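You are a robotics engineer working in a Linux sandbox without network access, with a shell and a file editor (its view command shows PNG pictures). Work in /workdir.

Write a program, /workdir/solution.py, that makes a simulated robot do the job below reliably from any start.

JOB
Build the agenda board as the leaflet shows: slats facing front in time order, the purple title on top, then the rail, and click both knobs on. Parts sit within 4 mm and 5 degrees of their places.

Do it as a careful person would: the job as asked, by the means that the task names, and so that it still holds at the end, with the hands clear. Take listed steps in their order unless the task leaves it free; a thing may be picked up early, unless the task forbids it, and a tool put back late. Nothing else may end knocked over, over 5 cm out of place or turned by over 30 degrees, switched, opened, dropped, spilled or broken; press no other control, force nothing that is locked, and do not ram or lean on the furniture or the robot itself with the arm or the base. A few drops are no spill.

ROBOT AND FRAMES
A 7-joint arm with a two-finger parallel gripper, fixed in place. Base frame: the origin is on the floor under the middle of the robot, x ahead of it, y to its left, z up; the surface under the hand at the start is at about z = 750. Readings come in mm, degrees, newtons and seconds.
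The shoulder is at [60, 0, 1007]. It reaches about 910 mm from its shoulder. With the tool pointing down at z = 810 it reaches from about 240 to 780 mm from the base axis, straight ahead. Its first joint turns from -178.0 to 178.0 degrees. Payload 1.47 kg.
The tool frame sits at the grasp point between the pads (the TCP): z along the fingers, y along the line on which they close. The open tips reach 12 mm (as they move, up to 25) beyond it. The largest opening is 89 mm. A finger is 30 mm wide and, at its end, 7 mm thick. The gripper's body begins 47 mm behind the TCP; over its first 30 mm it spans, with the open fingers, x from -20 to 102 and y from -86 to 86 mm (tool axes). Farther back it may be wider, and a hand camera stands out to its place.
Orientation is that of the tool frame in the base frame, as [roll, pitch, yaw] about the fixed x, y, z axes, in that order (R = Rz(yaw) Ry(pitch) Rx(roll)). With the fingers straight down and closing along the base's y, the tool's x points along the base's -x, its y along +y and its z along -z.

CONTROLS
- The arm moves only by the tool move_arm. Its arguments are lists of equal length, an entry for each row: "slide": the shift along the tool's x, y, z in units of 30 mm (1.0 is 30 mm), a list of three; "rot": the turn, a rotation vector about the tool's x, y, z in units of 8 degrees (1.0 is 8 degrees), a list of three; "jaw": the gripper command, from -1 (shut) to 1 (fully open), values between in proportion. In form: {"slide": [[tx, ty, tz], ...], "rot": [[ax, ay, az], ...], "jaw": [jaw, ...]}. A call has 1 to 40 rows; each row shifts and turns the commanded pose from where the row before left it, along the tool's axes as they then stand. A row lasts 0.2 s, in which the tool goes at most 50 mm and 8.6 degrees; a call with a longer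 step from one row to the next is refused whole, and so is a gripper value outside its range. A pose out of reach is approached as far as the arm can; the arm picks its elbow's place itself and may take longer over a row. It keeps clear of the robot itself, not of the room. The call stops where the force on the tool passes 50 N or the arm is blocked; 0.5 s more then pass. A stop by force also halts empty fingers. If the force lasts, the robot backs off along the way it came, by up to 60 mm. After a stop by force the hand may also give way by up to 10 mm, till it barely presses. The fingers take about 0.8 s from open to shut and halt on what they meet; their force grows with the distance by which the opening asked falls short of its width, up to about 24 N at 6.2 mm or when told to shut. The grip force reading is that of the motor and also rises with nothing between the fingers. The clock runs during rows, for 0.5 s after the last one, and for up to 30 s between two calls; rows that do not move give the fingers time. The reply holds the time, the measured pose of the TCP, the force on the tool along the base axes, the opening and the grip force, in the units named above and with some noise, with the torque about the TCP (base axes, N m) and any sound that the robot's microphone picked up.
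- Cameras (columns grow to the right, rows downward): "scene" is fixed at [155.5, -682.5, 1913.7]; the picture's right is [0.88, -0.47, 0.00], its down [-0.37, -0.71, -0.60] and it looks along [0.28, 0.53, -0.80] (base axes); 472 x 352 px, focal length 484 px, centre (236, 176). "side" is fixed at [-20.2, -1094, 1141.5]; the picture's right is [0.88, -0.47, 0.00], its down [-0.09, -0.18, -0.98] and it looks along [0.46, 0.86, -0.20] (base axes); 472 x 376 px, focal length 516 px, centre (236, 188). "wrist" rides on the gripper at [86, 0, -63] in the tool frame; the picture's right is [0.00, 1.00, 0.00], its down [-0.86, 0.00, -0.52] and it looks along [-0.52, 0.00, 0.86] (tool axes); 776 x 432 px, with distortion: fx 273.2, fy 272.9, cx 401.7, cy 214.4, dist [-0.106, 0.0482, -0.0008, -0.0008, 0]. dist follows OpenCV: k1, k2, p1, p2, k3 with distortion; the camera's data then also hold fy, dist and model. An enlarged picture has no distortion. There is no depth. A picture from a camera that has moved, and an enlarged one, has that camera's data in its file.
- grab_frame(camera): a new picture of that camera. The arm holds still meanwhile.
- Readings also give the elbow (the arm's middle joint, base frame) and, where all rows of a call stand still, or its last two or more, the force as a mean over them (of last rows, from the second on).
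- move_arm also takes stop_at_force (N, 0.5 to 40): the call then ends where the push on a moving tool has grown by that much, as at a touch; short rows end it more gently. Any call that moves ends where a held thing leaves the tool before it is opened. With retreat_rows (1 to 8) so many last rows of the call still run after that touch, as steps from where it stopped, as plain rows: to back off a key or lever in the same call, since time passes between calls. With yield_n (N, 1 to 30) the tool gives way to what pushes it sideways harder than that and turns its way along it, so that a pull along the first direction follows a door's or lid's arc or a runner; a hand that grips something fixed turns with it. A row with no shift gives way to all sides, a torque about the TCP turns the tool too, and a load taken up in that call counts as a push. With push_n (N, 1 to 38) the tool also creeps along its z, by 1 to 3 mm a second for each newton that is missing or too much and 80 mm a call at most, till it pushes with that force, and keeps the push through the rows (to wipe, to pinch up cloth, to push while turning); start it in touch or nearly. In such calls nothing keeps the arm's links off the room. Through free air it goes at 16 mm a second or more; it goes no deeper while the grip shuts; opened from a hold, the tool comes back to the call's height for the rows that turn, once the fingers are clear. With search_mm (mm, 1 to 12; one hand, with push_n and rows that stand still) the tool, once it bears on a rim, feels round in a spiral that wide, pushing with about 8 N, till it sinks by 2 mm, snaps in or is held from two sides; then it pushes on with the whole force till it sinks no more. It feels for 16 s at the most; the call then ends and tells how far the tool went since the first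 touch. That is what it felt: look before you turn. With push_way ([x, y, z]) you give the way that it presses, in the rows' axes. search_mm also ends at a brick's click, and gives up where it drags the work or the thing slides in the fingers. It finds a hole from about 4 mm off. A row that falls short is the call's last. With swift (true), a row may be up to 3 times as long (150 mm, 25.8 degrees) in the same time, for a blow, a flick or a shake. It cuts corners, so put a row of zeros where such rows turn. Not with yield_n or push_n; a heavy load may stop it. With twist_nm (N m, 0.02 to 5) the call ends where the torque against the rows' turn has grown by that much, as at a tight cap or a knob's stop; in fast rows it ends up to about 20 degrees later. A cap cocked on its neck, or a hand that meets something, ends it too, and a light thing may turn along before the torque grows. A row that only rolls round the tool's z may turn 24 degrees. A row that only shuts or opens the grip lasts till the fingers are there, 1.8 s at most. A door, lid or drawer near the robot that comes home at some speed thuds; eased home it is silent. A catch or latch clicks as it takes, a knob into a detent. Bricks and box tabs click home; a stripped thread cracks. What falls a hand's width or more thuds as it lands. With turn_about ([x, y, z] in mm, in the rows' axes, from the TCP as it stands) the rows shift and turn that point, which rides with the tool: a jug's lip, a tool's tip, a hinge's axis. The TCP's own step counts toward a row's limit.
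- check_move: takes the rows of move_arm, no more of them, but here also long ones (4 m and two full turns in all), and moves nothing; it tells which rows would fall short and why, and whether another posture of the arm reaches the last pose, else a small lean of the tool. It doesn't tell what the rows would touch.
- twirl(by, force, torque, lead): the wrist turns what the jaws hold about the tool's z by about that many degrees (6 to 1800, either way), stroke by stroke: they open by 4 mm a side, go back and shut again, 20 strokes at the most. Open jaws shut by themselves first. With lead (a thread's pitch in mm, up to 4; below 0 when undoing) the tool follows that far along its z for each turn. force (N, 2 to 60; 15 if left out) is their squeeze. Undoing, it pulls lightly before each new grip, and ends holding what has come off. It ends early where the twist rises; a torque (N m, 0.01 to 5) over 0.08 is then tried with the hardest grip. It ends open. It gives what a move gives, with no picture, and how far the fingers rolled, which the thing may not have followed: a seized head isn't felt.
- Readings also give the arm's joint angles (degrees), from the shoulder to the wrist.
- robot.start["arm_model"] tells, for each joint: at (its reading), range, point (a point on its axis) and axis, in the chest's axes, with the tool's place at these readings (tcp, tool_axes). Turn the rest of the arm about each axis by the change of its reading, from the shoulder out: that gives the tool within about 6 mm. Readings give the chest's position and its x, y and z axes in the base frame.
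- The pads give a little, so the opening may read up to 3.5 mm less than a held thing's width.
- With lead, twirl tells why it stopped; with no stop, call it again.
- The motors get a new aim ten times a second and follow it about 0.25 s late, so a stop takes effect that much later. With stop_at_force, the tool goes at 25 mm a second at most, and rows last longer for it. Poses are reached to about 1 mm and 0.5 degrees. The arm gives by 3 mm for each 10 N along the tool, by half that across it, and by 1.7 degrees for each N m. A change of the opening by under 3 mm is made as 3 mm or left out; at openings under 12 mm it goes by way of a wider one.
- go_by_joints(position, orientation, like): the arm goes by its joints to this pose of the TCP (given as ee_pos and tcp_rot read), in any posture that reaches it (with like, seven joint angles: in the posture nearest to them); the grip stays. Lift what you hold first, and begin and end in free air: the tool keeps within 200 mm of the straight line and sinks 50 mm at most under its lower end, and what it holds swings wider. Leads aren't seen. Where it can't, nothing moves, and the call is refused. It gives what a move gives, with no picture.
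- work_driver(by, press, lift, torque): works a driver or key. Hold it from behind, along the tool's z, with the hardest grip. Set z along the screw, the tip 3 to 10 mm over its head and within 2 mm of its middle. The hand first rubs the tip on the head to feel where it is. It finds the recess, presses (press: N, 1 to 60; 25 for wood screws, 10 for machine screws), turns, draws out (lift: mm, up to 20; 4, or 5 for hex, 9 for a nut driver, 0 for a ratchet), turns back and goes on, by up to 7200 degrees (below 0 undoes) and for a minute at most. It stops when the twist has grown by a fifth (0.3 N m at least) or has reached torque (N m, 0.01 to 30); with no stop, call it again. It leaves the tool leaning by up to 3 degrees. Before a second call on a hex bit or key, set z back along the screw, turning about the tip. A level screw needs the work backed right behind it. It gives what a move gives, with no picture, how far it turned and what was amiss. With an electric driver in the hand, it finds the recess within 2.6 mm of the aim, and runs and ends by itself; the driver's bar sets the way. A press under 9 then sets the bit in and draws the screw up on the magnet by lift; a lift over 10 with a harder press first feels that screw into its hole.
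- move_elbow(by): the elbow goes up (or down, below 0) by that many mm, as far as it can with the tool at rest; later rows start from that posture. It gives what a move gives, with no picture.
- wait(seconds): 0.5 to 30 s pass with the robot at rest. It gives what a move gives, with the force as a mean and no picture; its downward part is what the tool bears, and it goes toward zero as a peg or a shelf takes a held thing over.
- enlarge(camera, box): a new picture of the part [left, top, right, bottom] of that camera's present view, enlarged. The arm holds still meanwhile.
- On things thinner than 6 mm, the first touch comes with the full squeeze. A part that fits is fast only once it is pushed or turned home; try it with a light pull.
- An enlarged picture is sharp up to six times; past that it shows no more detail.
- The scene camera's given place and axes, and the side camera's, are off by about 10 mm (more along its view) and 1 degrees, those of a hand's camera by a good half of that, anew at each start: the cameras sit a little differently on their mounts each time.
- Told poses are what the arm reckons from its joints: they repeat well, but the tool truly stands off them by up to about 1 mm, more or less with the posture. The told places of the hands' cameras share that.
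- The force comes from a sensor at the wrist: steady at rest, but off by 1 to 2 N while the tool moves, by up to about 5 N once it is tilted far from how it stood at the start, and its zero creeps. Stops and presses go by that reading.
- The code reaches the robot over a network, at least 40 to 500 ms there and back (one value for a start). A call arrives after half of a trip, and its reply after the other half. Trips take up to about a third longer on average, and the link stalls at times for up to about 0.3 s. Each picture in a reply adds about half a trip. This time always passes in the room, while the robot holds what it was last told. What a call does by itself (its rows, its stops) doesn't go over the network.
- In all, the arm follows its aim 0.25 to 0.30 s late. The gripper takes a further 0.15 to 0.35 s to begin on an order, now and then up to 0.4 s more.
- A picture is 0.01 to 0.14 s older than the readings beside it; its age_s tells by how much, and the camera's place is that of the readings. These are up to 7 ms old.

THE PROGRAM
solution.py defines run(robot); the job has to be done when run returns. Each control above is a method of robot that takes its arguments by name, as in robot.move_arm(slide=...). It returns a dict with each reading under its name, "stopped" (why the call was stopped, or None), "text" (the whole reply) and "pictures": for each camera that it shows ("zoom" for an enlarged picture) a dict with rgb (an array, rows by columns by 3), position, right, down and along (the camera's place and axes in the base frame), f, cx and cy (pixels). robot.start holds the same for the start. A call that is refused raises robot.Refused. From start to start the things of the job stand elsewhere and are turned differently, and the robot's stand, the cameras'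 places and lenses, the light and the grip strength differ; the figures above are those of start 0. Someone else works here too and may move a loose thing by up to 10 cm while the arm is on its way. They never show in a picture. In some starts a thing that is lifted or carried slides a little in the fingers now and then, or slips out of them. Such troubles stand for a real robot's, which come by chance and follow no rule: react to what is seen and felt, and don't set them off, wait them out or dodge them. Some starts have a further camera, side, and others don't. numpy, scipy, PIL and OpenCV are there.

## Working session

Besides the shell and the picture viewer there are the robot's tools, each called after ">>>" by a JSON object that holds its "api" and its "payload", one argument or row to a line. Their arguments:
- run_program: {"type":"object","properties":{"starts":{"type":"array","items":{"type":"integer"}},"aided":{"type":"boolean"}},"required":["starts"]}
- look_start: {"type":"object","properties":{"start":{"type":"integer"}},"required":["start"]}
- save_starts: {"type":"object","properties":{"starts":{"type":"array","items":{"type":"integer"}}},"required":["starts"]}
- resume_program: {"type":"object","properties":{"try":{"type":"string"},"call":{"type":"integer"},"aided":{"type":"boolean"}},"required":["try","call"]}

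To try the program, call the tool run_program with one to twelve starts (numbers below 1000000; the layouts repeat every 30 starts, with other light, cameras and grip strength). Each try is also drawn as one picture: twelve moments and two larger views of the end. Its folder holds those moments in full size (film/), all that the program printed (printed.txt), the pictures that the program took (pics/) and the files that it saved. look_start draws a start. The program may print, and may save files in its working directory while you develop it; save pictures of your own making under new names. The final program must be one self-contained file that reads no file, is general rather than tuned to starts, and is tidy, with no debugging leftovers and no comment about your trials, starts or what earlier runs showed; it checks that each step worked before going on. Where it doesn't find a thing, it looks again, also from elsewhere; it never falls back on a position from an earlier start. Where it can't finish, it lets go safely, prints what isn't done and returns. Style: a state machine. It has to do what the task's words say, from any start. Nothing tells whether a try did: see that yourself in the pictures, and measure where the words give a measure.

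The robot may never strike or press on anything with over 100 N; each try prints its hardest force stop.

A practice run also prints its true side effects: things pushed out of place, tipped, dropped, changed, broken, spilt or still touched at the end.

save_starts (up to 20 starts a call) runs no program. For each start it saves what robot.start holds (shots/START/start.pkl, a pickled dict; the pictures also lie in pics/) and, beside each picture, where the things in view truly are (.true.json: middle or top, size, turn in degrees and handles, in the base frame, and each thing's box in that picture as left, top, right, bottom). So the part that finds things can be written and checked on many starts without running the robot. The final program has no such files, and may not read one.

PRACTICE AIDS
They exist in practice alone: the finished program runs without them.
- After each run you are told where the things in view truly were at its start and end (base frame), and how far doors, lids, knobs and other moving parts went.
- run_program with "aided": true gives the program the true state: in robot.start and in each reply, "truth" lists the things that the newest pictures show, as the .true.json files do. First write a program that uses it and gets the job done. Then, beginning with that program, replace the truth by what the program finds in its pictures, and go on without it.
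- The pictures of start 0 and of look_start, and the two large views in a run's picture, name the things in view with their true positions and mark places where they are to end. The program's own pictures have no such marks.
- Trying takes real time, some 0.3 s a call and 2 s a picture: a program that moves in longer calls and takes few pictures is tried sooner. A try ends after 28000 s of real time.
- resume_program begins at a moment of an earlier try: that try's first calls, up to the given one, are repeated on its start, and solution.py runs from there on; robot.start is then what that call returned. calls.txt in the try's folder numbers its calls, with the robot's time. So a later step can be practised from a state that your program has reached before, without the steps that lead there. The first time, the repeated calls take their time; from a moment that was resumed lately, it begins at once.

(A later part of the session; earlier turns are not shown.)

```bash
cd /workdir; cat src/a_geometry.py src/b_vision.py
```

```text
"""Builds the agenda board: two posts, seven slats, the top rail and two knobs.

Everything is found with the wrist camera: roughly by colour and outline in a plan view of
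the table, then exactly by fitting the part's edges in an enlarged picture. A state machine
takes each part through FIND, PICK, CARRY, INSERT and CHECK, and goes back to FIND when a
step did not work. Lengths are mm, angles degrees, poses 4x4 matrices in the base frame.
"""
import contextlib
import enum
import functools
import itertools
from dataclasses import dataclass, replace

import cv2
import numpy as np
from numpy.linalg import inv, norm
from scipy.ndimage import map_coordinates
from scipy.optimize import least_squares
from scipy.spatial import ConvexHull
from scipy.spatial.transform import Rotation

TABLE = 750.0
UP = np.array([0.0, 0.0, 1.0])
NOTHING = np.zeros((0, 4, 4))


# ------------------------------------------------------------------------------ geometry

def pose(position=(0, 0, 0), turn=(0, 0, 0)):
    """A pose from a position and a rotation vector."""
    result = np.eye(4)
    result[:3, :3] = Rotation.from_rotvec(turn, degrees=True).as_matrix()
    result[:3, 3] = position
    return result


def level(x=0.0, y=0.0, z=0.0, yaw=0.0):
    return pose((x, y, z), (0, 0, yaw))


def pitched(angle):
    return pose(turn=(0, angle, 0))


def rolled(angle):
    return pose(turn=(angle, 0, 0))


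def nudge(change):
    """A pose from six numbers: three shifts and three turns."""
    return pose(change[:3], change[3:6])


def raised(frame, height):
    return level(z=height) @ frame


def mapped(frame, points):
    return np.asarray(points, float) @ frame[:3, :3].T + frame[:3, 3]


def turn_of(frame):
    return Rotation.from_matrix(frame[:3, :3]).as_rotvec(degrees=True)


def bearing(vector):
    return np.degrees(np.arctan2(vector[1], vector[0]))


def toward(angle):
    return np.array([np.cos(np.radians(angle)), np.sin(np.radians(angle)), 0.0])


def wrapped(angle):
    return (angle + 180.0) % 360.0 - 180.0


def mean_level(frames):
    """The level pose on the table in the middle of those given."""
    mean = np.mean(frames, axis=0)
    return level(*mean[:2, 3], TABLE, bearing(mean[:3, 0]))


def difference(first, second):
    """Distance and angle between two poses."""
    step = inv(first) @ second
    return norm(step[:3, 3]), norm(turn_of(step))


def unit(vectors):
    return vectors / (norm(vectors, axis=-1, keepdims=True) + 1e-12)


def across(vectors, axes):
    """Unit vectors along the part of `vectors` that is square to the unit vectors `axes`."""
    return unit(vectors - (vectors * axes).sum(axis=-1, keepdims=True) * axes)


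def box(x, y, z):
    """A box, as the matrix that maps the cube from -1 to 1 onto these three ranges."""
    ranges = np.array([x, y, z], float)
    result = np.diag([*np.ptp(ranges, axis=1) / 2, 1.0])
    result[:3, 3] = ranges.mean(axis=1)
    return result


def grown(boxes, margin):
    boxes = np.array(boxes)
    boxes[:, :3, :3] *= 1 + margin / norm(boxes[:, :3, :3], axis=1, keepdims=True)
    return boxes


def gaps(moving, fixed, ample=25.0):
    """For each row of moving boxes, its least gap to the fixed ones; `ample` at the most."""
    extents = (np.abs(moving[..., None, :3, :3]).sum(axis=-1) + np.abs(fixed[:, :3, :3]).sum(axis=-1))
    near = (np.abs(moving[..., None, :3, 3] - fixed[:, :3, 3]) < extents + ample).all(axis=-1)
    rows, columns, partners = np.nonzero(near)
    first, second = moving[rows, columns, :3], fixed[partners, :3]
    edges = np.concatenate([first[..., :3], second[..., :3]], axis=-1)
    sides = unit(edges.transpose(0, 2, 1))
    crossed = np.cross(sides[:, :3, None], sides[:, None, 3:]).reshape(-1, 9, 3)
    axes = unit(np.concatenate([sides, crossed + 1e-6 * sides[:, :1]], axis=1))
    apart = np.abs(axes @ (first - second)[..., 3:])[..., 0] - np.abs(axes @ edges).sum(axis=-1)
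    least = np.full(len(moving), ample)
    np.minimum.at(least, rows, apart.max(axis=1, initial=-np.inf))
    return least


def behind(boxes, eye, points):
    """Which points are in or behind one of the boxes, as seen from the eye."""
    hidden = np.zeros(len(points), bool)
    for back in map(inv, boxes):
        start, rays = mapped(back, eye)[:, None], back[:3, :3] @ (points - eye).T + 1e-12
        low, high = (-1 - start) / rays, (1 - start) / rays
        enters = np.maximum(np.minimum(low, high).max(axis=0), 0)
        hidden |= enters < np.minimum(np.maximum(low, high).min(axis=0), 1)
    return hidden


def box_corners(x, y, z):
    return np.array(list(itertools.product(x, y, z)), float)


def lathe_corners(profile, x=0.0, facets=24):
    return np.array([radius * toward(angle) + (x, 0, z) for radius, z in profile
                     for angle in np.arange(facets) * 360.0 / facets])


class Solid:
    """A convex body: its face planes and its edges, each with the normals on both sides."""

    def __init__(self, corners):
        hull = ConvexHull(corners)
        self.corners = corners
        self.planes = np.unique(hull.equations.round(6), axis=0)
        normals = hull.equations[:, :3]
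        self.edges = [(*corners[np.delete(hull.simplices[face], k)], normals[face], normals[other])
                      for face, others in enumerate(hull.neighbors)
                      for k, other in enumerate(others)
                      if other > face and normals[face] @ normals[other] < 0.9999]

    def heights(self, points):
        return points @ self.planes[:, :3].T + self.planes[:, 3]

    def hides(self, eye, points):
        """Which points lie behind the body, as seen from the eye."""
        near, far = self.heights(eye) + 0.1, self.heights(points) + 0.1
        crossing = near / np.where(near == far, 1e-9, near - far)
        enters = np.where((near > 0) & (far <= 0), crossing, 0.0).max(axis=1)
        leaves = np.where((near <= 0) & (far > 0), crossing, 1.0).min(axis=1)
        return (enters < leaves) & ~((near > 0) & (far > 0)).any(axis=1)


class Shape:
    """Convex bodies joined to one part, with sample points along the edges that may show."""

    def __init__(self, bodies, lines=(), spacing=4.0, creases=True):
        self.solids = [Solid(corners) for corners in bodies]
        self.corners = np.vstack(bodies)
        self.low, self.high = self.corners.min(axis=0), self.corners.max(axis=0)
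        self.middle = (self.low + self.high) / 2
        self.boxes = np.array([box(*zip(body.min(axis=0), body.max(axis=0))) for body in bodies])
        self.creases = creases
        groups = [self._sample(lines, spacing)] if lines else []
        for solid in self.solids:
            samples = self._sample(solid.edges, spacing)
            for other in self.solids:
                if other is not solid:
                    samples = samples[other.heights(samples[:, 0]).max(axis=1) > 0.05]
            groups.append(samples)
        self.points, self.tangents, self.left, self.right = np.vstack(groups).transpose(1, 0, 2)

    @staticmethod
    def _sample(edges, spacing):
        samples = []
        for start, end, left, right in edges:
            length = norm(end - start)
            count = max(1, int(length / spacing), min(8, int(length / 0.8)) if length > 4 else 0)
            for share in (np.arange(count) + 1) / (count + 1):
                samples.append([start + share * (end - start), (end - start) / length, left, right])
        return np.array(samples)

    def showing(self, eye):
        """Which samples lie on the outline or on a clearly seen crease."""
        rays = eye - self.points
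        rays /= norm(rays, axis=1, keepdims=True)
        left, right = (rays * self.left).sum(axis=1), (rays * self.right).sum(axis=1)
        shown = (left > 0) != (right > 0)
        if self.creases:
            sharp = (self.left * self.right).sum(axis=1) < 0.5
            shown |= sharp & (np.minimum(left, right) > 0.15)
        for solid in self.solids:
            shown[shown] &= ~solid.hides(eye, self.points[shown])
        return shown


# ------------------------------------------------------------------------------- the kit
# Each part has its origin in the middle of its underside, x along it and its front at -y.

PLINTH_HEIGHT = 36.0
SOCKET_X, SOCKET_FLOOR = 106.0, 7.5
POST_HEIGHT, PIN_HEIGHT, PIN_X = 198.0, 18.0, -4.0
POST_TOP = SOCKET_FLOOR + POST_HEIGHT
HOLE_X = SOCKET_X - PIN_X
POST_SEATS = [level(SOCKET_X, 0, SOCKET_FLOOR, 180), level(-SOCKET_X, 0, SOCKET_FLOOR, 0)]
SLAT_HEIGHT, RAIL_HEIGHT, KNOB_HEIGHT = 24.0, 8.0, 26.0
BLOCK_SOCKET_X, HOLDER_FLOOR, SLOT_DEPTH, REST_HEIGHT = 30.0, 6.0, 9.0, 14.0

# The slats from the bottom up, as the leaflet shows them, with the range of their hues when
# the table's colour is taken for white.
SLAT_HUES = {"blue": (212, 234), "teal": (172, 208), "green": (85, 170), "yellow": (42, 72),
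             "orange": (15, 39), "red": (-20, 13), "purple": (236, 285)}


def groove_lip(side):
    section = [(2.9, 0), (9, 0), (9, POST_HEIGHT), (5.9, POST_HEIGHT), (2.9, POST_HEIGHT - 6)]
    return np.array([(x, side * y, z) for x in (5, 12) for y, z in section], float)


def hole_rim(x, radius, z):
    ring = lathe_corners([(radius, z)], x)
    return [(start, end, UP, -UP) for start, end in zip(ring, np.roll(ring, 1, axis=0))]


PLINTH = Shape([np.vstack([box_corners((-135, 135), (-55, 55), (2.7, 20)),
                           box_corners((-135, 135), (-28, 28), (PLINTH_HEIGHT,))])], creases=False)
POST = Shape([box_corners((-12, 5), (-9, 9), (0, POST_HEIGHT)), groove_lip(1), groove_lip(-1),
              lathe_corners([(4, POST_HEIGHT), (4, POST_HEIGHT + 13),
                             (2, POST_HEIGHT + PIN_HEIGHT)], PIN_X, 12)], spacing=5.0)
SLAT = Shape([box_corners((-100, 100), (-2.5, 2.5), (0, SLAT_HEIGHT))])
RAIL = Shape([box_corners((-124, 124), (-11, 11), (0, RAIL_HEIGHT))],
             hole_rim(HOLE_X, 5.2, RAIL_HEIGHT) + hole_rim(-HOLE_X, 5.2, RAIL_HEIGHT))
KNOB = Shape([lathe_corners([(11, 0), (11, 14)]),
              lathe_corners([(11, 13), (12.5, 16), (12.5, 21), (7, KNOB_HEIGHT)])], creases=False)


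# -------------------------------------------------------------------------------- vision

class Picture:
    """A wrist camera picture. `mount` corrects the told camera pose; `hand` masks the fingers."""

    def __init__(self, data, mount, hand=()):
        self.rgb = np.ascontiguousarray(data["rgb"])
        self.told = np.eye(4)
        axes = np.column_stack([data["right"], data["down"], data["along"]])
        self.told[:3, :3] = Rotation.from_matrix(axes).as_matrix()
        self.told[:3, 3] = data["position"]
        self.camera = self.told @ mount
        self.focal = np.array([data["f"], data.get("fy", data["f"])])
        self.centre = np.array([data["cx"], data["cy"]]) - 0.5
        self.distortion = data.get("dist")
        self.size = np.array(self.rgb.shape[1::-1])
        self.hand = list(hand)
        self.tones = cv2.GaussianBlur(np.log(self.rgb.astype(np.float32) + 25), (0, 0), 0.8)

    def project(self, points):
        """Pixels of points in the camera's frame; what is out of view lands outside."""
        plane = np.clip(points[..., :2] / np.maximum(points[..., 2:], 1e-3), -3, 3)
        if self.distortion is not None:
            k1, k2, p1, p2 = self.distortion[:4]
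            x, y = plane[..., 0], plane[..., 1]
            r2 = x * x + y * y
            gain = 1 + k1 * r2 + k2 * r2 * r2
            plane = np.stack([x * gain + 2 * p1 * x * y + p2 * (r2 + 2 * x * x),
                              y * gain + 2 * p2 * x * y + p1 * (r2 + 2 * y * y)], axis=-1)
        return plane * self.focal + self.centre

    def inside(self, pixels, border=2.0):
        return ((pixels > border) & (pixels < self.size - 1 - border)).all(axis=-1)

    def covered(self, points, others=()):
        """Which base-frame points are behind the hand or behind other boxes."""
        return behind([*self.hand, *others], self.camera[:3, 3], points)

    def sample(self, image, points, others=()):
        """The image's values at a grid of base-frame points, and where these are in view."""
        pixels = self.project(mapped(inv(self.camera), points)).astype(np.float32)
        seen = self.inside(pixels)
        seen[seen] = ~self.covered(points[seen], others)
        return cv2.remap(image, pixels[..., 0], pixels[..., 1], cv2.INTER_LINEAR), seen


def face_grid(frame, xs, ys, zs):
    """A two-dimensional grid of points on a face; one of the three ranges is a single value."""
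    grid = np.stack(np.meshgrid(xs, ys, zs, indexing="ij"), axis=-1).squeeze()
    return mapped(frame, grid)


class Sight:
    """The edges of one shape that one picture should show when the shape is near `frame`."""

    def __init__(self, picture, shape, frame, others=()):
        self.picture = picture
        shown = shape.showing(mapped(inv(frame), picture.camera[:3, 3]))
        points = mapped(frame, shape.points[shown])
        pixels = picture.project(mapped(inv(picture.camera), points))
        shown[shown] = picture.inside(pixels, 4) & ~picture.covered(points, others)
        self.points, self.tangents = shape.points[shown], shape.tangents[shown]
        ways = np.abs(self.tangents).argmax(axis=1)
        self.weights = 1 / np.sqrt(np.bincount(ways, minlength=3)[ways] + 4)
        size = shape.high - shape.low
        self.lengthwise = size[ways] > 2 * np.median(size)

    def pixels(self, relative):
        """Where the samples fall, the edges' normals there, and the pixels per mm."""
        points = mapped(relative, self.points)
        pixels = self.picture.project(points)
        along = self.picture.project(points + 0.01 * self.tangents @ relative[:3, :3].T) - pixels
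        along /= norm(along, axis=1, keepdims=True) + 1e-12
        return pixels, along[:, ::-1] * (1, -1), self.picture.focal[0] / np.median(points[:, 2])

    def edges(self, relative, reach):
        """The picture's best edge within `reach` mm of each sample, and whether there is one."""
        pixels, normals, scale = self.pixels(relative)
        reach = np.clip(reach * scale, 2.5, 30)
        steps = np.arange(-reach - 1, reach + 1.01, 0.5)
        along = normals[:, ::-1] * (1, -1)
        grid = (pixels[:, None, None] + steps[:, None, None] * normals[:, None, None]
                + np.arange(-2, 3)[:, None] * along[:, None, None])
        profile = np.stack([map_coordinates(self.picture.tones[..., channel],
                                            [grid[..., 1], grid[..., 0]], order=1, mode="nearest")
                            for channel in range(3)], axis=-1).mean(axis=2)
        slope = norm(profile[:, 2:] - profile[:, :-2], axis=-1)
        before, peak, after, steps = slope[:, :-2], slope[:, 1:-1], slope[:, 2:], steps[2:-2]
        merit = ((peak >= before) & (peak >= after)) * np.sqrt(peak) * np.exp(-(steps / reach) ** 2)
        best = np.arange(len(merit)), merit.argmax(axis=1)
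        bend = np.minimum(before[best] - 2 * peak[best] + after[best], -1e-9)
        offsets = steps[best[1]] + np.clip(0.25 * (before[best] - after[best]) / bend, -0.5, 0.5)
        clear = (merit[best] > 0) & (peak[best] > 0.025)
        return pixels + offsets[:, None] * normals, normals, clear, scale

    def hits(self, relative):
        """Which samples lie on an edge of the picture."""
        found, normals, clear, scale = self.edges(relative, 1.2)
        misses = np.abs(((self.pixels(relative)[0] - found) * normals).sum(axis=1))
        return clear & (misses < max(1.2, 0.4 * scale))

    def contrast(self, relative, look):
        """How much the image `look` differs between the two sides of the edges."""
        if len(self.points) < 12:
            return 0.0
        pixels, normals, scale = self.pixels(relative)
        first, second = [map_coordinates(look, (pixels + side * scale * normals).T[::-1], order=1)
                         for side in (2, -2)]
        return np.abs(first - second).mean()

    def scores(self, relatives, step, tones):
        """How well each of many poses puts the samples on edges of `tones`, to `step` mm."""
        _, normals, scale = self.pixels(relatives[len(relatives) // 2])
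        blur = max(1.0, 0.45 * step * scale)
        soft = cv2.GaussianBlur(tones, (0, 0), blur).reshape(*tones.shape[:2], -1)
        dy, dx = np.gradient(soft * blur, axis=(0, 1))
        tensor = np.stack([dx * dx, 2 * dx * dy, dy * dy], axis=-1).sum(axis=2)
        keep = np.linspace(0, len(normals) - 1, min(160, len(normals))).astype(int)
        nx, ny = normals[keep].T
        across, lengthwise = np.c_[nx * nx, nx * ny, ny * ny], np.c_[ny * ny, -nx * ny, nx * nx]
        scores = []
        for batch in np.array_split(relatives, len(relatives) // 2000 + 1):
            points = self.points[keep] @ batch[:, :3, :3].transpose(0, 2, 1) + batch[:, None, :3, 3]
            pixels = self.picture.project(points)
            column, row = np.clip(np.rint(pixels), 0, self.picture.size - 1).astype(int).T
            local = tensor[row.T, column.T]
            strength = np.sqrt(np.maximum((local * (across - 2 * lengthwise)).sum(axis=-1), 0))
            scores.append(np.average(self.picture.inside(pixels) * strength / (strength + 0.04),
                                     axis=1, weights=self.weights[keep]))
        return np.concatenate(scores)


def support_of(sights, relatives):
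    """From 0 to 1: how well the pictures confirm both the long edges and the ends."""
    if not sights:
        return 0.0
    hits = np.concatenate([sight.hits(relative) for sight, relative in zip(sights, relatives)])
    lengthwise = np.concatenate([sight.lengthwise for sight in sights])
    sides, ends = [hits[group].mean() if group.sum() > 4 else hits.mean()
                   for group in (lengthwise, ~lengthwise)]
    return np.sqrt(sides * (0.1 + 0.9 * ends))


def refine(sights, relatives, sigma, start=None, reaches=(2.5, 1.5, 1.0, 0.6, 0.4)):
    """Robust least squares: the parameters for which `relatives(parameters)`, the poses of
    the sights' shapes in their cameras, fit the pictures. `sigma` is their prior spread."""
    sigma = np.maximum(sigma, 1e-6)
    values = np.zeros(len(sigma)) if start is None else np.array(start, float)
    free = np.flatnonzero(sigma > 1e-5)
    for reach in reaches:
        found = [sight.edges(relative, reach) for sight, relative in zip(sights, relatives(values))]

        def misses(trial):
            return np.concatenate([
                ((sight.picture.project(mapped(relative, sight.points)) - pixels) * normals)
                .sum(axis=1)[clear]
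                for sight, relative, (pixels, normals, clear, _)
                in zip(sights, relatives(trial), found)])

        slack = np.concatenate([np.full(clear.sum(), max(0.6, 0.3 * reach * scale))
                                for _, _, clear, scale in found])
        now = misses(values)
        slopes = np.column_stack([(misses(values + 0.01 * np.eye(len(values))[k]) - now) / 0.01
                                  for k in free])
        for _ in range(4):
            weights = 0.5 / (1 + (now / slack) ** 2) ** 2
            normal = slopes.T @ (slopes * weights[:, None]) + np.diag(sigma[free] ** -2)
            values[free] -= np.linalg.solve(
                normal, slopes.T @ (weights * now) + values[free] / sigma[free] ** 2)
            now = misses(values)
    return values


def likely_changes(sights, pivot, lever, span, tones, count):
    """Searches a grid of changes of pose for the best few that are far apart. Yields each with
    the grid's step; where the span is small, no change at all comes first."""
    squares = mapped(lever, sights[0].points) ** 2
    radii = np.sqrt(np.percentile(squares.sum(axis=1, keepdims=True) - squares, 80, axis=0))
    travel = np.array(span) * np.r_[1, 1, 1, np.radians(radii)]
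    step = 1.2
    if travel.max() < 7:
        yield np.zeros(6), step
    while np.prod(2 * np.ceil(travel / step) + 1) > 16000:
        step *= 1.1
    changes = np.array(list(itertools.product(*[
        np.linspace(-reach, reach, 2 * int(np.ceil(way / step)) + 1)
        for reach, way in zip(span, travel)])))
    trials = np.tile(np.eye(4), (len(changes), 1, 1))
    trials[:, :3, :3] = Rotation.from_rotvec(changes[:, 3:], degrees=True).as_matrix()
    trials[:, :3, 3] = changes[:, :3]
    scores = sum(sight.scores(inv(sight.picture.camera) @ pivot @ trials @ lever, step,
                              tones(sight.picture)) for sight in sights)
    for _ in range(count):
        if scores.max() >= 0:
            best = changes[scores.argmax()]
            scores[np.abs((changes - best) * travel / np.maximum(span, 1e-9)).max(axis=1) < 2.5 * step] = -1
            yield best, step


def locate(pictures, shape, guess, span, sigma, others=(), pivot=None, tones=None):
    """The shape's pose near `guess`, and the share of its edges that the pictures confirm.

    Both `span` (how far to search) and `sigma` (how freely to fit) give three shifts and three
    turns in the axes of `pivot`, by default the shape's own at its middle. `tones` may turn a
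    picture into an image in which only this shape stands out."""
    if pivot is None:
        pivot = guess @ pose(shape.middle)
    lever = inv(pivot) @ guess

    def sights_at(frame):
        sights = [Sight(picture, shape, frame, others) for picture in pictures]
        return [sight for sight in sights if len(sight.points) >= 12]

    def relatives(change):
        return [inv(sight.picture.camera) @ pivot @ nudge(change) @ lever for sight in sights]

    best, sights = (guess, 0.0), sights_at(guess)
    for values, step in sights and likely_changes(
            sights, pivot, lever, span, tones or (lambda picture: picture.tones), 1 if tones else 3):
        for reaches in ((1.5 * step, step, 1.0), (1.0, 0.6, 0.4)):
            sights = sights_at(pivot @ nudge(values) @ lever)
            if sights:
                values = refine(sights, relatives, sigma, values, reaches)
        support = support_of(sights, relatives(values))
        if support > best[1] + 0.03:
            best = pivot @ nudge(values) @ lever, support
        if support > 0.92:
            break
    return best


def calibrate(pictures, sightings, others):
    """From the plinth's poses as fitted in each picture: the correction of the camera's mount
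    under which all pictures show one plinth, the pose of that, and its support."""
    plinth = mean_level(sightings)
    sigma = np.array([6, 6, 6, 1, 1, 1, 8, 8, 0.4, 0.01, 0.01, 3] + [0.25] * (3 * len(pictures)))

    def relatives(values):
        return [inv(picture.told @ nudge(values[:6])) @ pose(shift) @ plinth @ nudge(values[6:12])
                for picture, shift in zip(pictures, values[12:].reshape(-1, 3))]

    def corners(poses):
        return np.ravel([picture.project(mapped(relative, PLINTH.corners))
                         for picture, relative in zip(pictures, poses)])

    seen = corners([inv(picture.camera) @ at for picture, at in zip(pictures, sightings)])
    values = least_squares(lambda trial: np.r_[corners(relatives(trial)) - seen, trial / sigma],
                           np.zeros(len(sigma)), loss="soft_l1", x_scale=sigma).x
    for reaches in ((4, 3, 2), (1.5, 1.0, 0.6, 0.6)):
        sights = [Sight(picture, PLINTH, picture.camera @ relative, others)
                  for picture, relative in zip(pictures, relatives(values))]
        values = refine(sights, relatives, sigma, values, reaches)
    return nudge(values[:6]), plinth @ nudge(values[6:12]), support_of(sights, relatives(values))


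def print_contrast(picture, frame, half_length, half_depth, heights):
    """How strongly the front face of the thing at `frame` is lettered; 0 if it doesn't show."""
    if unit(mapped(inv(frame), picture.camera[:3, 3]) + (0, half_depth, 0))[1] > -0.12:
        return 0.0
    grid = face_grid(frame, np.arange(-half_length, half_length, 0.4), [-half_depth],
                     np.arange(*heights, 0.4))
    tones, seen = picture.sample(picture.tones, grid)
    ripple = norm(tones - cv2.blur(tones, (1, 25)), axis=-1)
    return np.percentile(ripple[seen], 90) if seen.any() else 0.0
```

```bash
cd /workdir; cat src/c_survey.py src/d_motion.py src/e_arm.py
```

```text
# -------------------------------------------------------------------------------- survey

def ramp(values, low, high):
    return np.clip((values - low) / (high - low), 0, 1).astype(np.float32)


def look_of(rgb, table, look):
    """How much each pixel has the look, from 0 to 1, judged against the table's colour. A look
    is a slat's name, "wood", "metal", "dark", "black", or "any" for all but the table."""
    soft = cv2.GaussianBlur(rgb.astype(np.float32), (0, 0), 0.7)
    if look in SLAT_HUES:
        hue, saturation, value = cv2.split(cv2.cvtColor(soft / np.float32(table), cv2.COLOR_RGB2HSV))
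        low, high = SLAT_HUES[look]
        least = {"green": 0.22, "purple": 0.28, "teal": 0.33}.get(look, 0.42)
        return (ramp(np.abs(wrapped(hue - (low + high) / 2)) - (high - low) / 2, 3, -3)
                * ramp(saturation, least - 0.07, least + 0.07) * ramp(value, 0.12, 0.3))
    red, green, blue = cv2.split(np.log((soft + 8) / np.float32(table + 8)))
    warm, bright = red - blue, (red + green + blue) / 3
    plain = ramp(np.abs(green - (red + blue) / 2), 0.25, 0.15)
    if look == "wood":
        return ramp(warm, 0.08, 0.25) * ramp(warm, 1.1, 0.8) * plain
    if look == "metal":
        return ramp(warm, -0.06, -0.22) * ramp(warm, -0.9, -0.7) * ramp(bright, -0.9, -0.6) * plain
    if look == "dark":
        return ramp(bright, -0.25, -0.6) * ramp(warm, 0.0, -0.15) * plain
    if look == "black":
        return ramp(bright, -0.55, -0.95) * ramp(warm, 0.35, 0.15)
    return np.maximum(ramp(np.abs(warm), 0.1, 0.22), ramp(bright, -0.6, -0.9))


class Survey:
    """Plan views of the table from wide pictures, in which things are spotted by their look."""

    CELL = 3.0
    XS, YS = np.arange(220.0, 920.0, CELL), np.arange(-580.0, 860.0, CELL)

    def __init__(self, pictures, others=()):
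        self.pictures, self.others = pictures, others
        self.plan = functools.cache(self._plan)
        self.colours = [self._table_colour(picture) for picture in pictures]
        self.colour = np.mean(self.colours, axis=0)
        taken, known = self.plan("any", TABLE)
        self.bare = (taken < 0.5) & (known > 0)
        self.edge = self.YS[self.bare.sum(axis=0) * self.CELL > 110].max(initial=0.0)

    def _grid(self, z):
        return face_grid(np.eye(4), self.XS, self.YS, [z])

    def _table_colour(self, picture):
        """The commonest warm tint on the table's plane."""
        rgb, seen = picture.sample(picture.rgb, self._grid(TABLE)[::4, self.YS < 500][:, ::4])
        warm = np.log((rgb[seen, 0] + 8.0) / (rgb[seen, 2] + 8.0))
        return np.median(rgb[seen][warm >= np.percentile(warm, 40)], axis=0)

    def _plan(self, look, z):
        """How much each cell at that height has the look, and whether it was seen. A slat's
        colour counts in any picture, all else only where all that show the cell agree."""
        views = [picture.sample(look_of(picture.rgb, colour, look), self._grid(z), self.others)
                 for picture, colour in zip(self.pictures, self.colours)]
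        looks, seen = map(np.array, zip(*views))
        merged = (looks * seen).max(axis=0) if look in SLAT_HUES else np.where(seen, looks, 1).min(axis=0)
        return np.float32(merged * seen.any(axis=0)), np.float32(seen.any(axis=0))

    def spot(self, look, z, length, width, gap, rim):
        """Level poses on the table of patches of that look, height and size, the best first.
        From `gap` mm outside the patch, a rim has to look different."""
        alike, known = self.plan(look, z)
        other = known - (alike if look in SLAT_HUES else self.plan("any", z)[0])
        layers = np.dstack([alike * (self.YS < self.edge), known, other])
        boxes = [tuple(2 * int((side / 2 + grown) / self.CELL) + 1 for side in (length, width))
                 for grown in (0, gap, gap + rim)]
        inner, between, outer = np.prod(boxes, axis=1)
        middle, apart = np.array(alike.shape) / 2, max(0.4 * length, 24)
        patches = []
        step = 180.0 if length == width else np.degrees(max(10.0, width / 3) / length)
        for yaw in np.arange(0.0, 180.0, step):
            axes = level(yaw=yaw)[:2, :2]
            half = (middle @ np.abs(axes)).astype(int)
            warp = np.c_[axes, middle - axes @ half]
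            turned = cv2.warpAffine(layers, warp[::-1], tuple(2 * half),
                                    flags=cv2.INTER_LINEAR | cv2.WARP_INVERSE_MAP)
            sums = [cv2.boxFilter(turned, -1, box, normalize=False) for box in boxes]
            inside, around = sums[0] / inner, (sums[2] - sums[1]) / (outer - between)
            scores = (inside[..., 0] / np.maximum(inside[..., 1], 0.8)
                      * (around[..., 2] / np.maximum(around[..., 1], 0.8)) ** 3)
            for _ in range(6):
                _, score, _, cell = cv2.minMaxLoc(scores)
                cv2.circle(scores, cell, int(apart / self.CELL), 0, -1)
                x, y = warp @ (*cell, 1) * self.CELL + (self.XS[0], self.YS[0])
                patches.append((score, level(x, y, TABLE, yaw)))
        distinct = []
        for score, at in sorted(patches, key=lambda patch: -patch[0]):
            if score > 0.06 and all(difference(at, other)[0] > apart for other in distinct):
                distinct.append(at)
        return distinct

    def clearance(self, points):
        """How far the points are from whatever is not bare table."""
        bare = cv2.medianBlur(np.uint8(self.bare), 3)
        distances = cv2.distanceTransform(np.pad(bare, 1), cv2.DIST_L2, 3)[1:-1, 1:-1] * self.CELL
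        cells = (points[..., :2] - (self.XS[0], self.YS[0])) / self.CELL
        return map_coordinates(distances, np.moveaxis(cells, -1, 0), order=1)

    def clutter(self, near):
        """Boxes for whatever stands around a place, the thing there left out."""
        levels = np.array([10, 26, 50, 80])
        solid = np.cumprod([self.plan("any", TABLE + z)[0][::4, ::4] > 0.5 for z in levels], axis=0)
        grid, heights = self._grid(TABLE)[::4, ::4], (solid.T * levels).max(axis=-1).T
        away = norm(grid[..., :2] - near[:2], axis=-1)
        chosen = (heights > 0) & (away > 32) & (away < 140)
        return np.array([pose(foot) @ box((-6, 6), (-6, 6), (0, height))
                         for foot, height in zip(grid[chosen], heights[chosen])]).reshape(-1, 4, 4)


# --------------------------------------------------------------------------------- reach

SHOULDER = np.array([60.0, 0.0, 1007.0])
UPPER_ARM, FOREARM, ELBOW_OFFSET, WRIST_OFFSET, HAND_LENGTH = 297.6, 351.1, 77.5, 76.0, 247.0
LEAST_STRETCH, MOST_STRETCH, MOST_ROLL = 190.0, 641.0, 163.0
FULL_OPENING, FINGER_REACH = 89.0, 25.0
DOWN = rolled(180)
HAND_BODY = np.array([box((-30, 30), (-52, 52), (-100, -47)), box((-38, 38), (-52, 52), (-154, -100)),
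                      box((-56, -33), (-17, 17), (-122, -84)), box((-38, 38), (-38, 38), (-200, -154)),
                      pose((92.7, 0, -74), (0, -31, 0)) @ box((-14, 14), (-22, 22), (-14, 14)),
                      pose((65, 0, -105), (0, -42, 0)) @ box((-36, 36), (-15, 15), (-7, 7))])


def finger_boxes(opening):
    """The fingers and their links in the tool frame; the tips draw back as they open."""
    half = opening / 2
    tip = FINGER_REACH - 13 * (opening / FULL_OPENING) ** 2
    sections = [((half, half + 9), (tip - 12, tip)), ((half, half + 13), (tip - 40, tip - 12)),
                ((0.6 * half + 4, half + 28), (-36, tip - 40)), ((8, 0.7 * half + 55), (-57, -32))]
    return np.array([box((-15, 15), side * np.array(ys), zs) for ys, zs in sections for side in (1, -1)])


def aimed(position, heading, tilt):
    """The tool pointing down with its camera toward `heading`, then tilted that way."""
    return level(*position, heading) @ DOWN @ pitched(tilt)


def heading_of(tool):
    return bearing(tool[:3, 1]) + 90


def azimuth(point):
    return bearing(point - SHOULDER)


def stretch(tools):
    """The least distance from shoulder to wrist with which the tool poses are reached."""
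    axis = tools[..., :3, 2]
    back = SHOULDER - tools[..., :3, 3] + HAND_LENGTH * axis
    return norm(back - WRIST_OFFSET * across(back, axis), axis=-1)


def posture(tools):
    """With the elbow up: the wrist, the elbow, and the way from the tool's axis to the wrist."""
    axis = tools[..., :3, 2]
    top = tools[..., :3, 3] - HAND_LENGTH * axis
    forearm_end = SHOULDER
    for _ in range(3):
        offset = across(forearm_end - top, axis)
        wrist = top + WRIST_OFFSET * offset
        line, length = unit(wrist - SHOULDER), norm(wrist - SHOULDER, axis=-1, keepdims=True)
        foot = np.clip((length + (UPPER_ARM ** 2 - FOREARM ** 2) / length) / 2, -UPPER_ARM, UPPER_ARM)
        elbow = SHOULDER + foot * line + np.sqrt(UPPER_ARM ** 2 - foot ** 2) * across(UP, line)
        forearm_end = elbow + ELBOW_OFFSET * across(elbow - SHOULDER + UP, unit(wrist - elbow))
    return wrist, elbow, offset


def wrist_roll(tools):
    """The last joint's angle, which is zero with the camera facing away from the robot."""
    offset = posture(tools)[2]
    return np.degrees(np.arctan2((offset * tools[..., :3, 1]).sum(axis=-1),
                                 -(offset * tools[..., :3, 0]).sum(axis=-1)))


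def spare_reach(tools):
    """How far the poses are from the arm's limits: mm of stretch or degrees of roll."""
    span = stretch(tools)
    return min(MOST_STRETCH - span.max(), span.min() - LEAST_STRETCH,
               MOST_ROLL - np.abs(wrist_roll(tools)).max())


def within_reach(tools):
    """The poses, drawn toward or away from the robot as far as the arm's stretch needs."""
    tools = tools.copy()
    for _ in range(6):
        span = stretch(tools)[..., None]
        outward = across(tools[..., :3, 3] - SHOULDER, UP)
        tools[..., :3, 3] += outward * (np.clip(span, LEAST_STRETCH, MOST_STRETCH) - span)
    return tools


def link_boxes(start, end, upward, width, height, overhang):
    along = unit(end - start)
    upward = across(upward, along)
    length = norm(end - start, axis=-1, keepdims=True) / 2 + overhang
    boxes = np.tile(np.eye(4), (len(along), 1, 1))
    boxes[:, :3] = np.stack([along * length, np.cross(upward, along) * width, upward * height,
                             (start + end) / 2], axis=-1)
    return boxes


def body_boxes(tools, carried):
    """For each tool pose the boxes of arm and hand; `carried` adds boxes in the tool frame."""
    wrist, elbow, offset = posture(tools)
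    links = [link_boxes(wrist - WRIST_OFFSET * offset, wrist, tools[:, :3, 2], 55, 47, 40),
             link_boxes(wrist, elbow, UP, 65, 52, 0), link_boxes(elbow, SHOULDER, UP, 65, 55, 0)]
    return np.concatenate([tools[:, None] @ np.concatenate([HAND_BODY, carried]),
                           np.stack(links, axis=1)], axis=1)


def line_between(start, goal, step, turn_step, unwind=False):
    """Poses after `start` up to `goal`. With `unwind` the tool turns about the vertical the
    way round that keeps the last joint off its stop, else the short way."""
    turn = 0.0
    if unwind:
        wanted = azimuth(goal[:3, 3]) - azimuth(start[:3, 3]) - wrist_roll(goal) + wrist_roll(start)
        turn = wanted + wrapped(heading_of(goal) - heading_of(start) - wanted)
    lean = turn_of(inv(start) @ level(yaw=-turn) @ goal)
    way = goal[:3, 3] - start[:3, 3]
    count = int(max(norm(way) / step, (abs(turn) + norm(lean)) / turn_step)) + 1
    shares = np.arange(1, count + 1)[:, None] / count
    poses = np.tile(np.eye(4), (count, 1, 1))
    poses[:, :3, :3] = (Rotation.from_rotvec(shares * turn * UP, degrees=True).as_matrix()
                        @ start[:3, :3] @ Rotation.from_rotvec(shares * lean, degrees=True).as_matrix())
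    poses[:, :3, 3] = start[:3, 3] + shares * way
    return poses


def plan_route(start, goal, carried, obstacles, margin=18.0):
    """The shortest route by up to two waypoints that keeps clear of the obstacles, as legs of
    poses; None if there is none. Near a tight end, that end's own gap is enough. No detour
    leads toward the back of the table, where the leaflet stands."""
    ends = np.array([start, goal])
    end_gaps = gaps(body_boxes(ends, carried), obstacles)

    def leg(first, last):
        poses = within_reach(line_between(first, last, 20.0, 4.0, unwind=True))
        poses[-1] = last
        away = norm(poses[:, None, :3, 3] - ends[:, :3, 3], axis=-1)
        needed = np.minimum(margin, (end_gaps - 1 + 0.1 * away).min(axis=1))
        return poses if (gaps(body_boxes(poses, carried), obstacles) >= needed).all() else None

    shifts = np.array([(0, 0, height) + side * toward(90 + angle) for height in (0, 50, 110, 220)
                       for side, count in ((0, 1), (70, 5), (170, 5))
                       for angle in np.arange(count) * 45.0])
    options = [np.array([end, *within_reach(np.array([pose(shift) @ end for shift in shifts[1:]]))])
               for end in ends]
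    leaving = functools.cache(lambda k: leg(start, options[0][k]))
    arriving = functools.cache(lambda k: leg(options[1][k], goal))
    detours = norm(shifts * (1.5, 1.5, 1), axis=1)
    lengths = (detours[:, None] + detours
               + norm(options[0][:, None, :3, 3] - options[1][:, :3, 3], axis=-1))
    tried = 0
    for out, back in zip(*np.unravel_index(np.argsort(lengths, axis=None), lengths.shape)):
        if (out and leaving(out) is None) or (back and arriving(back) is None):
            continue
        middle = leg(options[0][out], options[1][back])
        if middle is not None:
            return [leaving(out)] * bool(out) + [middle] + [arriving(back)] * bool(back)
        tried += 1
        if tried > 1500:
            break
    return None


# ----------------------------------------------------------------------------------- arm

class Trouble(Exception):
    """A step did not work."""


class Arm:
    """The robot's controls in terms of poses: `tool` is where the tool is, `aim` where it was sent."""

    def __init__(self, robot):
        self.robot = robot
        self.sounds = ""
        self._note(robot.start)
        self.aim, self.opening = self.tool, FULL_OPENING
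        self.mount = np.eye(4)
        self.wide_angle = Picture(robot.start["pictures"]["wrist"], self.mount)
        self.lens = inv(self.tool) @ self.wide_angle.told

    def _note(self, reply):
        self.tool = pose(reply["ee_pos"])
        self.tool[:3, :3] = Rotation.from_euler("xyz", reply["tcp_rot"], degrees=True).as_matrix()
        self.width, self.elbow = reply["width"], np.array(reply["elbow"])
        self.empty = self.width < 1.5
        self.twisted = abs(reply["joint angles"][2]) > 60
        self.sounds += str(reply.get("heard", ""))

    def follow(self, poses, **options):
        """Sends the tool through the poses, one a row; false if it was stopped on the way."""
        for first in range(0, len(poses), 40):
            rows = np.array(poses[first:first + 40])
            steps = inv(np.array([self.aim, *rows[:-1]])) @ rows
            reply = self.robot.move_arm(slide=(steps[:, :3, 3] / 30).tolist(),
                                        rot=[(turn_of(step) / 8).tolist() for step in steps],
                                        jaw=[2 * self.opening / FULL_OPENING - 1] * len(rows), **options)
            self._note(reply)
            if reply["stopped"]:
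                way = np.vstack([line_between(start, goal, 0.25, 0.25)
                                 for start, goal in zip([self.aim, *rows], rows)])
                marks = np.array([(0, 0, 0, 1), (100, 0, 0, 1), (0, 100, 0, 1)]).T
                self.aim = way[norm((way - self.tool) @ marks, axis=(1, 2)).argmin()]
                return False
            self.aim = rows[-1]
        return True

    def slide(self, *goals, step=40.0, **options):
        """Goes in straight lines through the goals, `step` mm a row."""
        return self.follow([row for start, goal in zip([self.aim, *goals], goals)
                            for row in line_between(start, goal, step, min(8.0, step))], **options)

    def settle(self, goal, focus=(0, 0, 0)):
        """Shifts the aim until the tool's point `focus` stands where `goal` puts it. The arm
        turns in steps of half a degree, so only shifts can do that."""
        for gain in (1.0, 0.6):
            error = mapped(goal, focus) - mapped(self.tool, focus)
            if norm(error) < 0.85:
                break
            self.follow([pose(gain * error) @ self.aim] * 2)

    def travel(self, goal, obstacles, load=NOTHING):
        """Goes to the goal on a free route, with the boxes `load` in the hand."""
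        legs = plan_route(self.aim, goal, np.concatenate([finger_boxes(self.width), load]), obstacles)
        if legs is None:
            raise Trouble("there is no free route")
        for poses in legs:
            if not self.slide(*poses[::-2][::-1], step=48.0):
                raise Trouble("the arm was stopped on its way")
        if norm(self.elbow - posture(goal)[1]) > 90:
            self._note(self.robot.move_elbow(by=200))
        if difference(self.tool, goal)[0] > 2.5:
            self.follow([self.aim] * 3)
        if difference(self.tool, goal)[0] > 3:
            self.aim = self.tool
            self.slide(goal, step=10)
        error = (self.tool - goal)[:3, 3]
        self.aim = pose(error * (1.0 if norm(error) > 3 else 0.3)) @ self.aim
        if norm(error) > 8:
            raise Trouble("the arm fell short")

    def rise_to(self, height):
        if height > self.aim[2, 3] + 1:
            self.slide(within_reach(raised(self.aim, height - self.aim[2, 3])), step=20)

    def unfold(self, goal):
        """Rises and goes by the joints to the goal, so that the elbow is up."""
        self.rise_to(goal[2, 3])
        self._note(self.robot.go_by_joints(
            position=goal[:3, 3].tolist(),
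            orientation=Rotation.from_matrix(goal[:3, :3]).as_euler("xyz", degrees=True).tolist(),
            like=[azimuth(goal[:3, 3]), -20, 0, 110, 0, 60, float(wrist_roll(goal))]))
        self.aim = goal

    def set_opening(self, opening):
        if opening != self.opening:
            self.opening = opening
            self.follow([self.aim])

    def _picture(self, data, margin=0.0):
        picture = Picture(data, self.mount)
        self.tool = picture.told @ inv(self.lens)
        picture.hand = list(self.tool @ grown([*finger_boxes(self.width), HAND_BODY[0]], margin))
        return picture

    def wide_picture(self):
        return self._picture(self.robot.grab_frame(camera="wrist")["pictures"]["wrist"], 6.0)

    def close_picture(self, points, margin):
        """An enlarged picture of the points, as far as they are in view, and `margin` mm around."""
        around = (points[:, None] + margin * np.vstack([np.eye(3), -np.eye(3)])).reshape(-1, 3)
        pixels = self.wide_angle.project(mapped(inv(self.tool @ self.lens @ self.mount), around))
        size = self.wide_angle.size
        low, high = np.clip(pixels.min(axis=0), 0, size), np.clip(pixels.max(axis=0), 0, size)
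        half = np.maximum(high - low, size / 6) / 2
        middle = np.clip((low + high) / 2, half, size - half)
        corners = np.rint([*middle - half, *middle + half]).astype(int).tolist()
        return self._picture(self.robot.enlarge(camera="wrist", box=corners)["pictures"]["zoom"])

    def overlook(self, eye, target, turn=0.0):
        """The tool pose that puts the camera at `eye`, or as near as it gets, looking at `target`;
        `turn` is the camera's heading relative to the way from the robot."""
        heading = azimuth(eye) + turn
        ahead = np.degrees(np.arctan2((target - eye) @ toward(heading), eye[2] - target[2]))
        tool = aimed((0, 0, 0), heading, np.clip(ahead + 18, 0, 45))
        tool[:3, 3] = eye - mapped(tool, self.lens[:3, 3])
        return within_reach(tool)
```

```bash
cd /workdir; cat src/f_grasps.py
```

```text
# -------------------------------------------------------------------------------- grasps

REGRASP_COST = 5.0


@dataclass(eq=False)
class Grasp:
    frame: np.ndarray       # the tool's pose in the part's frame
    stance: np.ndarray      # the part's pose in which the grasp comes from above
    tilt: float             # the tool's tilt from straight down in that stance
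    width: float            # the part's width between the fingers
    opening: float          # the opening with which the fingers come and go
    hover: float            # the rise of the tool at which the fingers are clear of the part
    cost: float
    feel: float = 0.0       # how much deeper the fingers go unless they touch the ground
    lean: float = 0.0       # the angle by which the closing fingers tip the part in its holder

    def tipped(self, at):
        """The pose that the part at `at` takes when the fingers have closed on it."""
        return at @ pose((0, 0, SLOT_DEPTH), (self.lean, 0, 0)) @ level(z=-SLOT_DEPTH)

    def suits(self, at):
        return (at @ inv(self.stance))[2, 2] > 0.7 or on_its_side(at @ self.frame)


def grasp(shape, heading, tilt, offset, lowest, width, play, cost, stance=UPRIGHT, **details):
    """A grasp `offset` mm toward the camera, with the fingers' lowest corner at height `lowest`
    and an opening that is by `play` wider than the part."""
    depth = FINGER_REACH * np.cos(np.radians(tilt)) + 15 * abs(np.sin(np.radians(tilt)))
    frame = inv(stance) @ aimed(offset * toward(heading) + (lowest + depth) * UP, heading, tilt)
    hover = shape.heights(stance)[1] - lowest + 9
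    return Grasp(frame, stance, tilt, width, width + play, hover, cost, **details)


def slat_grasps(styles):
    """Grasps from either end. A slat has play in its slot, so a far one can be taken leaning."""
    return [grasp(SLAT, heading, tilt, offset, 3 + abs(lean) / 4, 5, 13 + abs(lean) / 4,
                  cost + (lean / 6) ** 2, lean=lean)
            for heading in (0, 180) for tilt, offset, cost in styles
            for lean in (0, 4, -4, 8, -8, 12, -12, 16, -16, 19, -19)]


def fallen_slat_grasps():
    """Grasps in which a slat is laid on the posts' tops, where the fingers get at its faces."""
    by_edges = [grasp(SLAT, heading, tilt, offset, 4, 24, play, 2 * REGRASP_COST + cost + abs(offset) / 30,
                      stance, feel=8)
                for stance in FLAT_SLATS for heading in (0, 180) for offset in (0, 45, -45)
                for tilt, play, cost in ((0, 12, 0.5), (15, 12, 0), (30, 12, 1), (15, 7, 1))]
    return by_edges + [grasp(SLAT, heading, tilt, 8, 3, 5, 13, 2 * REGRASP_COST, UPENDED_SLAT)
                       for heading in (0, 180) for tilt in (10, 20, 35)]


def lying_grasps(shape, stance, width, righting, offset):
    """Grasps in which a part that lies with its top toward x can be stood up, tilted as in
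    `righting`, and grasps that only serve to lay it down the better way round."""
    return ([grasp(shape, 0, tilt, offset, 1.5, width, 14, REGRASP_COST + k / 2, stance)
             for k, tilt in enumerate(righting)]
            + [grasp(shape, heading, tilt, 0, 2, width, 14, 2 * REGRASP_COST + tilt / 30, stance)
               for heading in (0, 180) for tilt in (5, 20, 35)])


@dataclass(eq=False)
class Kind:
    shape: Shape
    grasps: list            # the grasps in which the part can be put into its place
    fetching: list          # those that only serve to bring it to where it is grasped anew
    stances: list           # how it may lie after a fall, each with the span to be searched
    symmetries: tuple       # the turns about its upright axis under which it stays the same
    lift: float             # the rise that takes it clear of where it lay
    peek: tuple             # the shift (toward the camera, across, up) that bares its place
    play: tuple             # how far it may move between the pads: forward, down and tipping
    doubt: tuple            # how far a lead may be off: along, across and in its turn
    proof: float            # the support with which a picture has to confirm it


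POSTS = Kind(
    POST,
    grasps=[grasp(POST, heading, tilt, 0, POST_HEIGHT - 38, width, 16, cost)
            for heading, width in ((0, 18), (90, 24), (180, 18), (270, 24))
            for tilt, cost in ((0, 0.5), (10, 0), (20, 0), (28, 0.5), (35, 1.5))],
    fetching=[grip for stance, width in zip(LYING_POSTS, (18, 24, 18, 24))
              for grip in lying_grasps(POST, stance, width, (-15, 0, -30), -8)],
    stances=[*[(level(yaw=yaw), (30, 30, 6, 0, 0, 45)) for yaw in (0, 90, 180, 270)],
             *[(level(yaw=yaw) @ stance, (40, 18, 14, 12, 10, 7))
               for stance in LYING_POSTS for yaw in (0, 180)]],
    symmetries=(0,), lift=39, peek=(-40, 0, 16), play=(10, 22, 12), doubt=(30, 30, 24), proof=0.62)
SLATS = Kind(
    SLAT,
    grasps=slat_grasps([(20, 8, 0), (25, 18, 1), (16, 2, 1.5)]),
    fetching=slat_grasps([(8, 0, 0.5), (30, 0, 0.3), (40, 0, 0.8), (30, -40, 1.2)]) + fallen_slat_grasps(),
    stances=[(SLAT.stance(rolled(angle)), (35, 22, 19, 22, 9, 7)) for angle in (0, 45, 90, 135)],
    symmetries=(0,), lift=34, peek=(0, 0, 0), play=(0, 22, 0), doubt=(50, 15, 7), proof=0.45)
RAILS = Kind(
    RAIL,
    grasps=[*[grasp(RAIL, 0, tilt, offset, -10, 22, 18, cost)
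              for tilt, offset, cost in ((20, 30, 0), (30, 30, 1), (10, 42, 2))],
            *[grasp(RAIL, 0, tilt, offset, 3, 22, 14, cost, feel=5)
              for tilt, offset, cost in ((30, 12, 8), (20, 26, 8.5))]],
    fetching=[],
    stances=[(UPRIGHT, (30, 20, 15, 10, 7, 7))],
    symmetries=(0, 180), lift=32, peek=(0, 28, 0), play=(10, 14, 12), doubt=(25, 20, 7), proof=0.45)
KNOBS = Kind(
    KNOB,
    grasps=[grasp(KNOB, 0, tilt, 0, 2.5, 25, 17, cost)
            for tilt, cost in ((10, 0.5), (20, 0), (30, 1), (38, 3))],
    fetching=[*[grasp(KNOB, 0, tilt, -tilt / 4, 10, 25, 8, 0) for tilt in (0, 15, 30, 45, 55)],
              *lying_grasps(KNOB, LYING_KNOB, 25, (-30, -25), 12),
              *[grasp(KNOB, heading, tilt, 0, 2, KNOB_HEIGHT, 14, 2 * REGRASP_COST + 2, LYING_KNOB)
                for heading in (90, 270) for tilt in (20, 35)]],
    stances=[(UPRIGHT, (22, 22, 2, 0, 0, 0)),
             *[(level(yaw=yaw) @ LYING_KNOB, (22, 22, 2, 0, 0, 15)) for yaw in range(0, 360, 30)]],
    symmetries=tuple(range(0, 360, 15)), lift=45, peek=(-28, 0, 0), play=(0, 14, 0), doubt=(22, 22, 0),
    proof=0.55)
KINDS = {"post": POSTS, "rail": RAILS, "knob": KNOBS, **dict.fromkeys(SLAT_HUES, SLATS)}


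def strain(tools, opening, obstacles, clutter=NOTHING):
    """A cost for tool poses near the arm's limits or near obstacles; infinite if impossible.
    Clutter is known only roughly, so it rules nothing out."""
    spare = spare_reach(tools)
    if spare < 0 or tools[0, 2, 2] > 0.1:
        return np.inf
    body = body_boxes(tools, finger_boxes(opening))
    gap = gaps(body, obstacles).min()
    if gap < 2.5:
        return np.inf
    outstretched = max(0.0, tools[0, :3, 2] @ toward(azimuth(tools[0, :3, 3])) - 0.75)
    squeeze = 12 - gaps(body, clutter, 12.0).min()
    return 30 / (spare + 6) + 20 * outstretched + 8 / gap + squeeze * (0.1 + 0.04 * squeeze)


def easiest(kind, grip, at, rise, obstacles, clutter=NOTHING, failures=NOTHING):
    """Of the poses that are the same to the part as `at`, the one at which the arm has the least
    strain in that grasp, from there to `rise` away; and that strain. Tool poses near those of
    earlier failures count as strained."""
    def cost(frame):
        if not grip.suits(frame):
            return np.inf
        tool = frame @ grip.frame
        distances = np.linspace(0, max(rise, grip.hover), 2 + int(rise / 50))
        return (strain(np.array([withdrawn(tool, distance) for distance in distances]),
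                       grip.opening, obstacles, clutter)
                + sum(8 * np.exp(-sum(difference(tool, failure)) / 30) for failure in failures))

    poses = [at @ level(yaw=turn) for turn in kind.symmetries]
    costs = [cost(frame) for frame in poses]
    return poses[np.argmin(costs)], min(costs)
```

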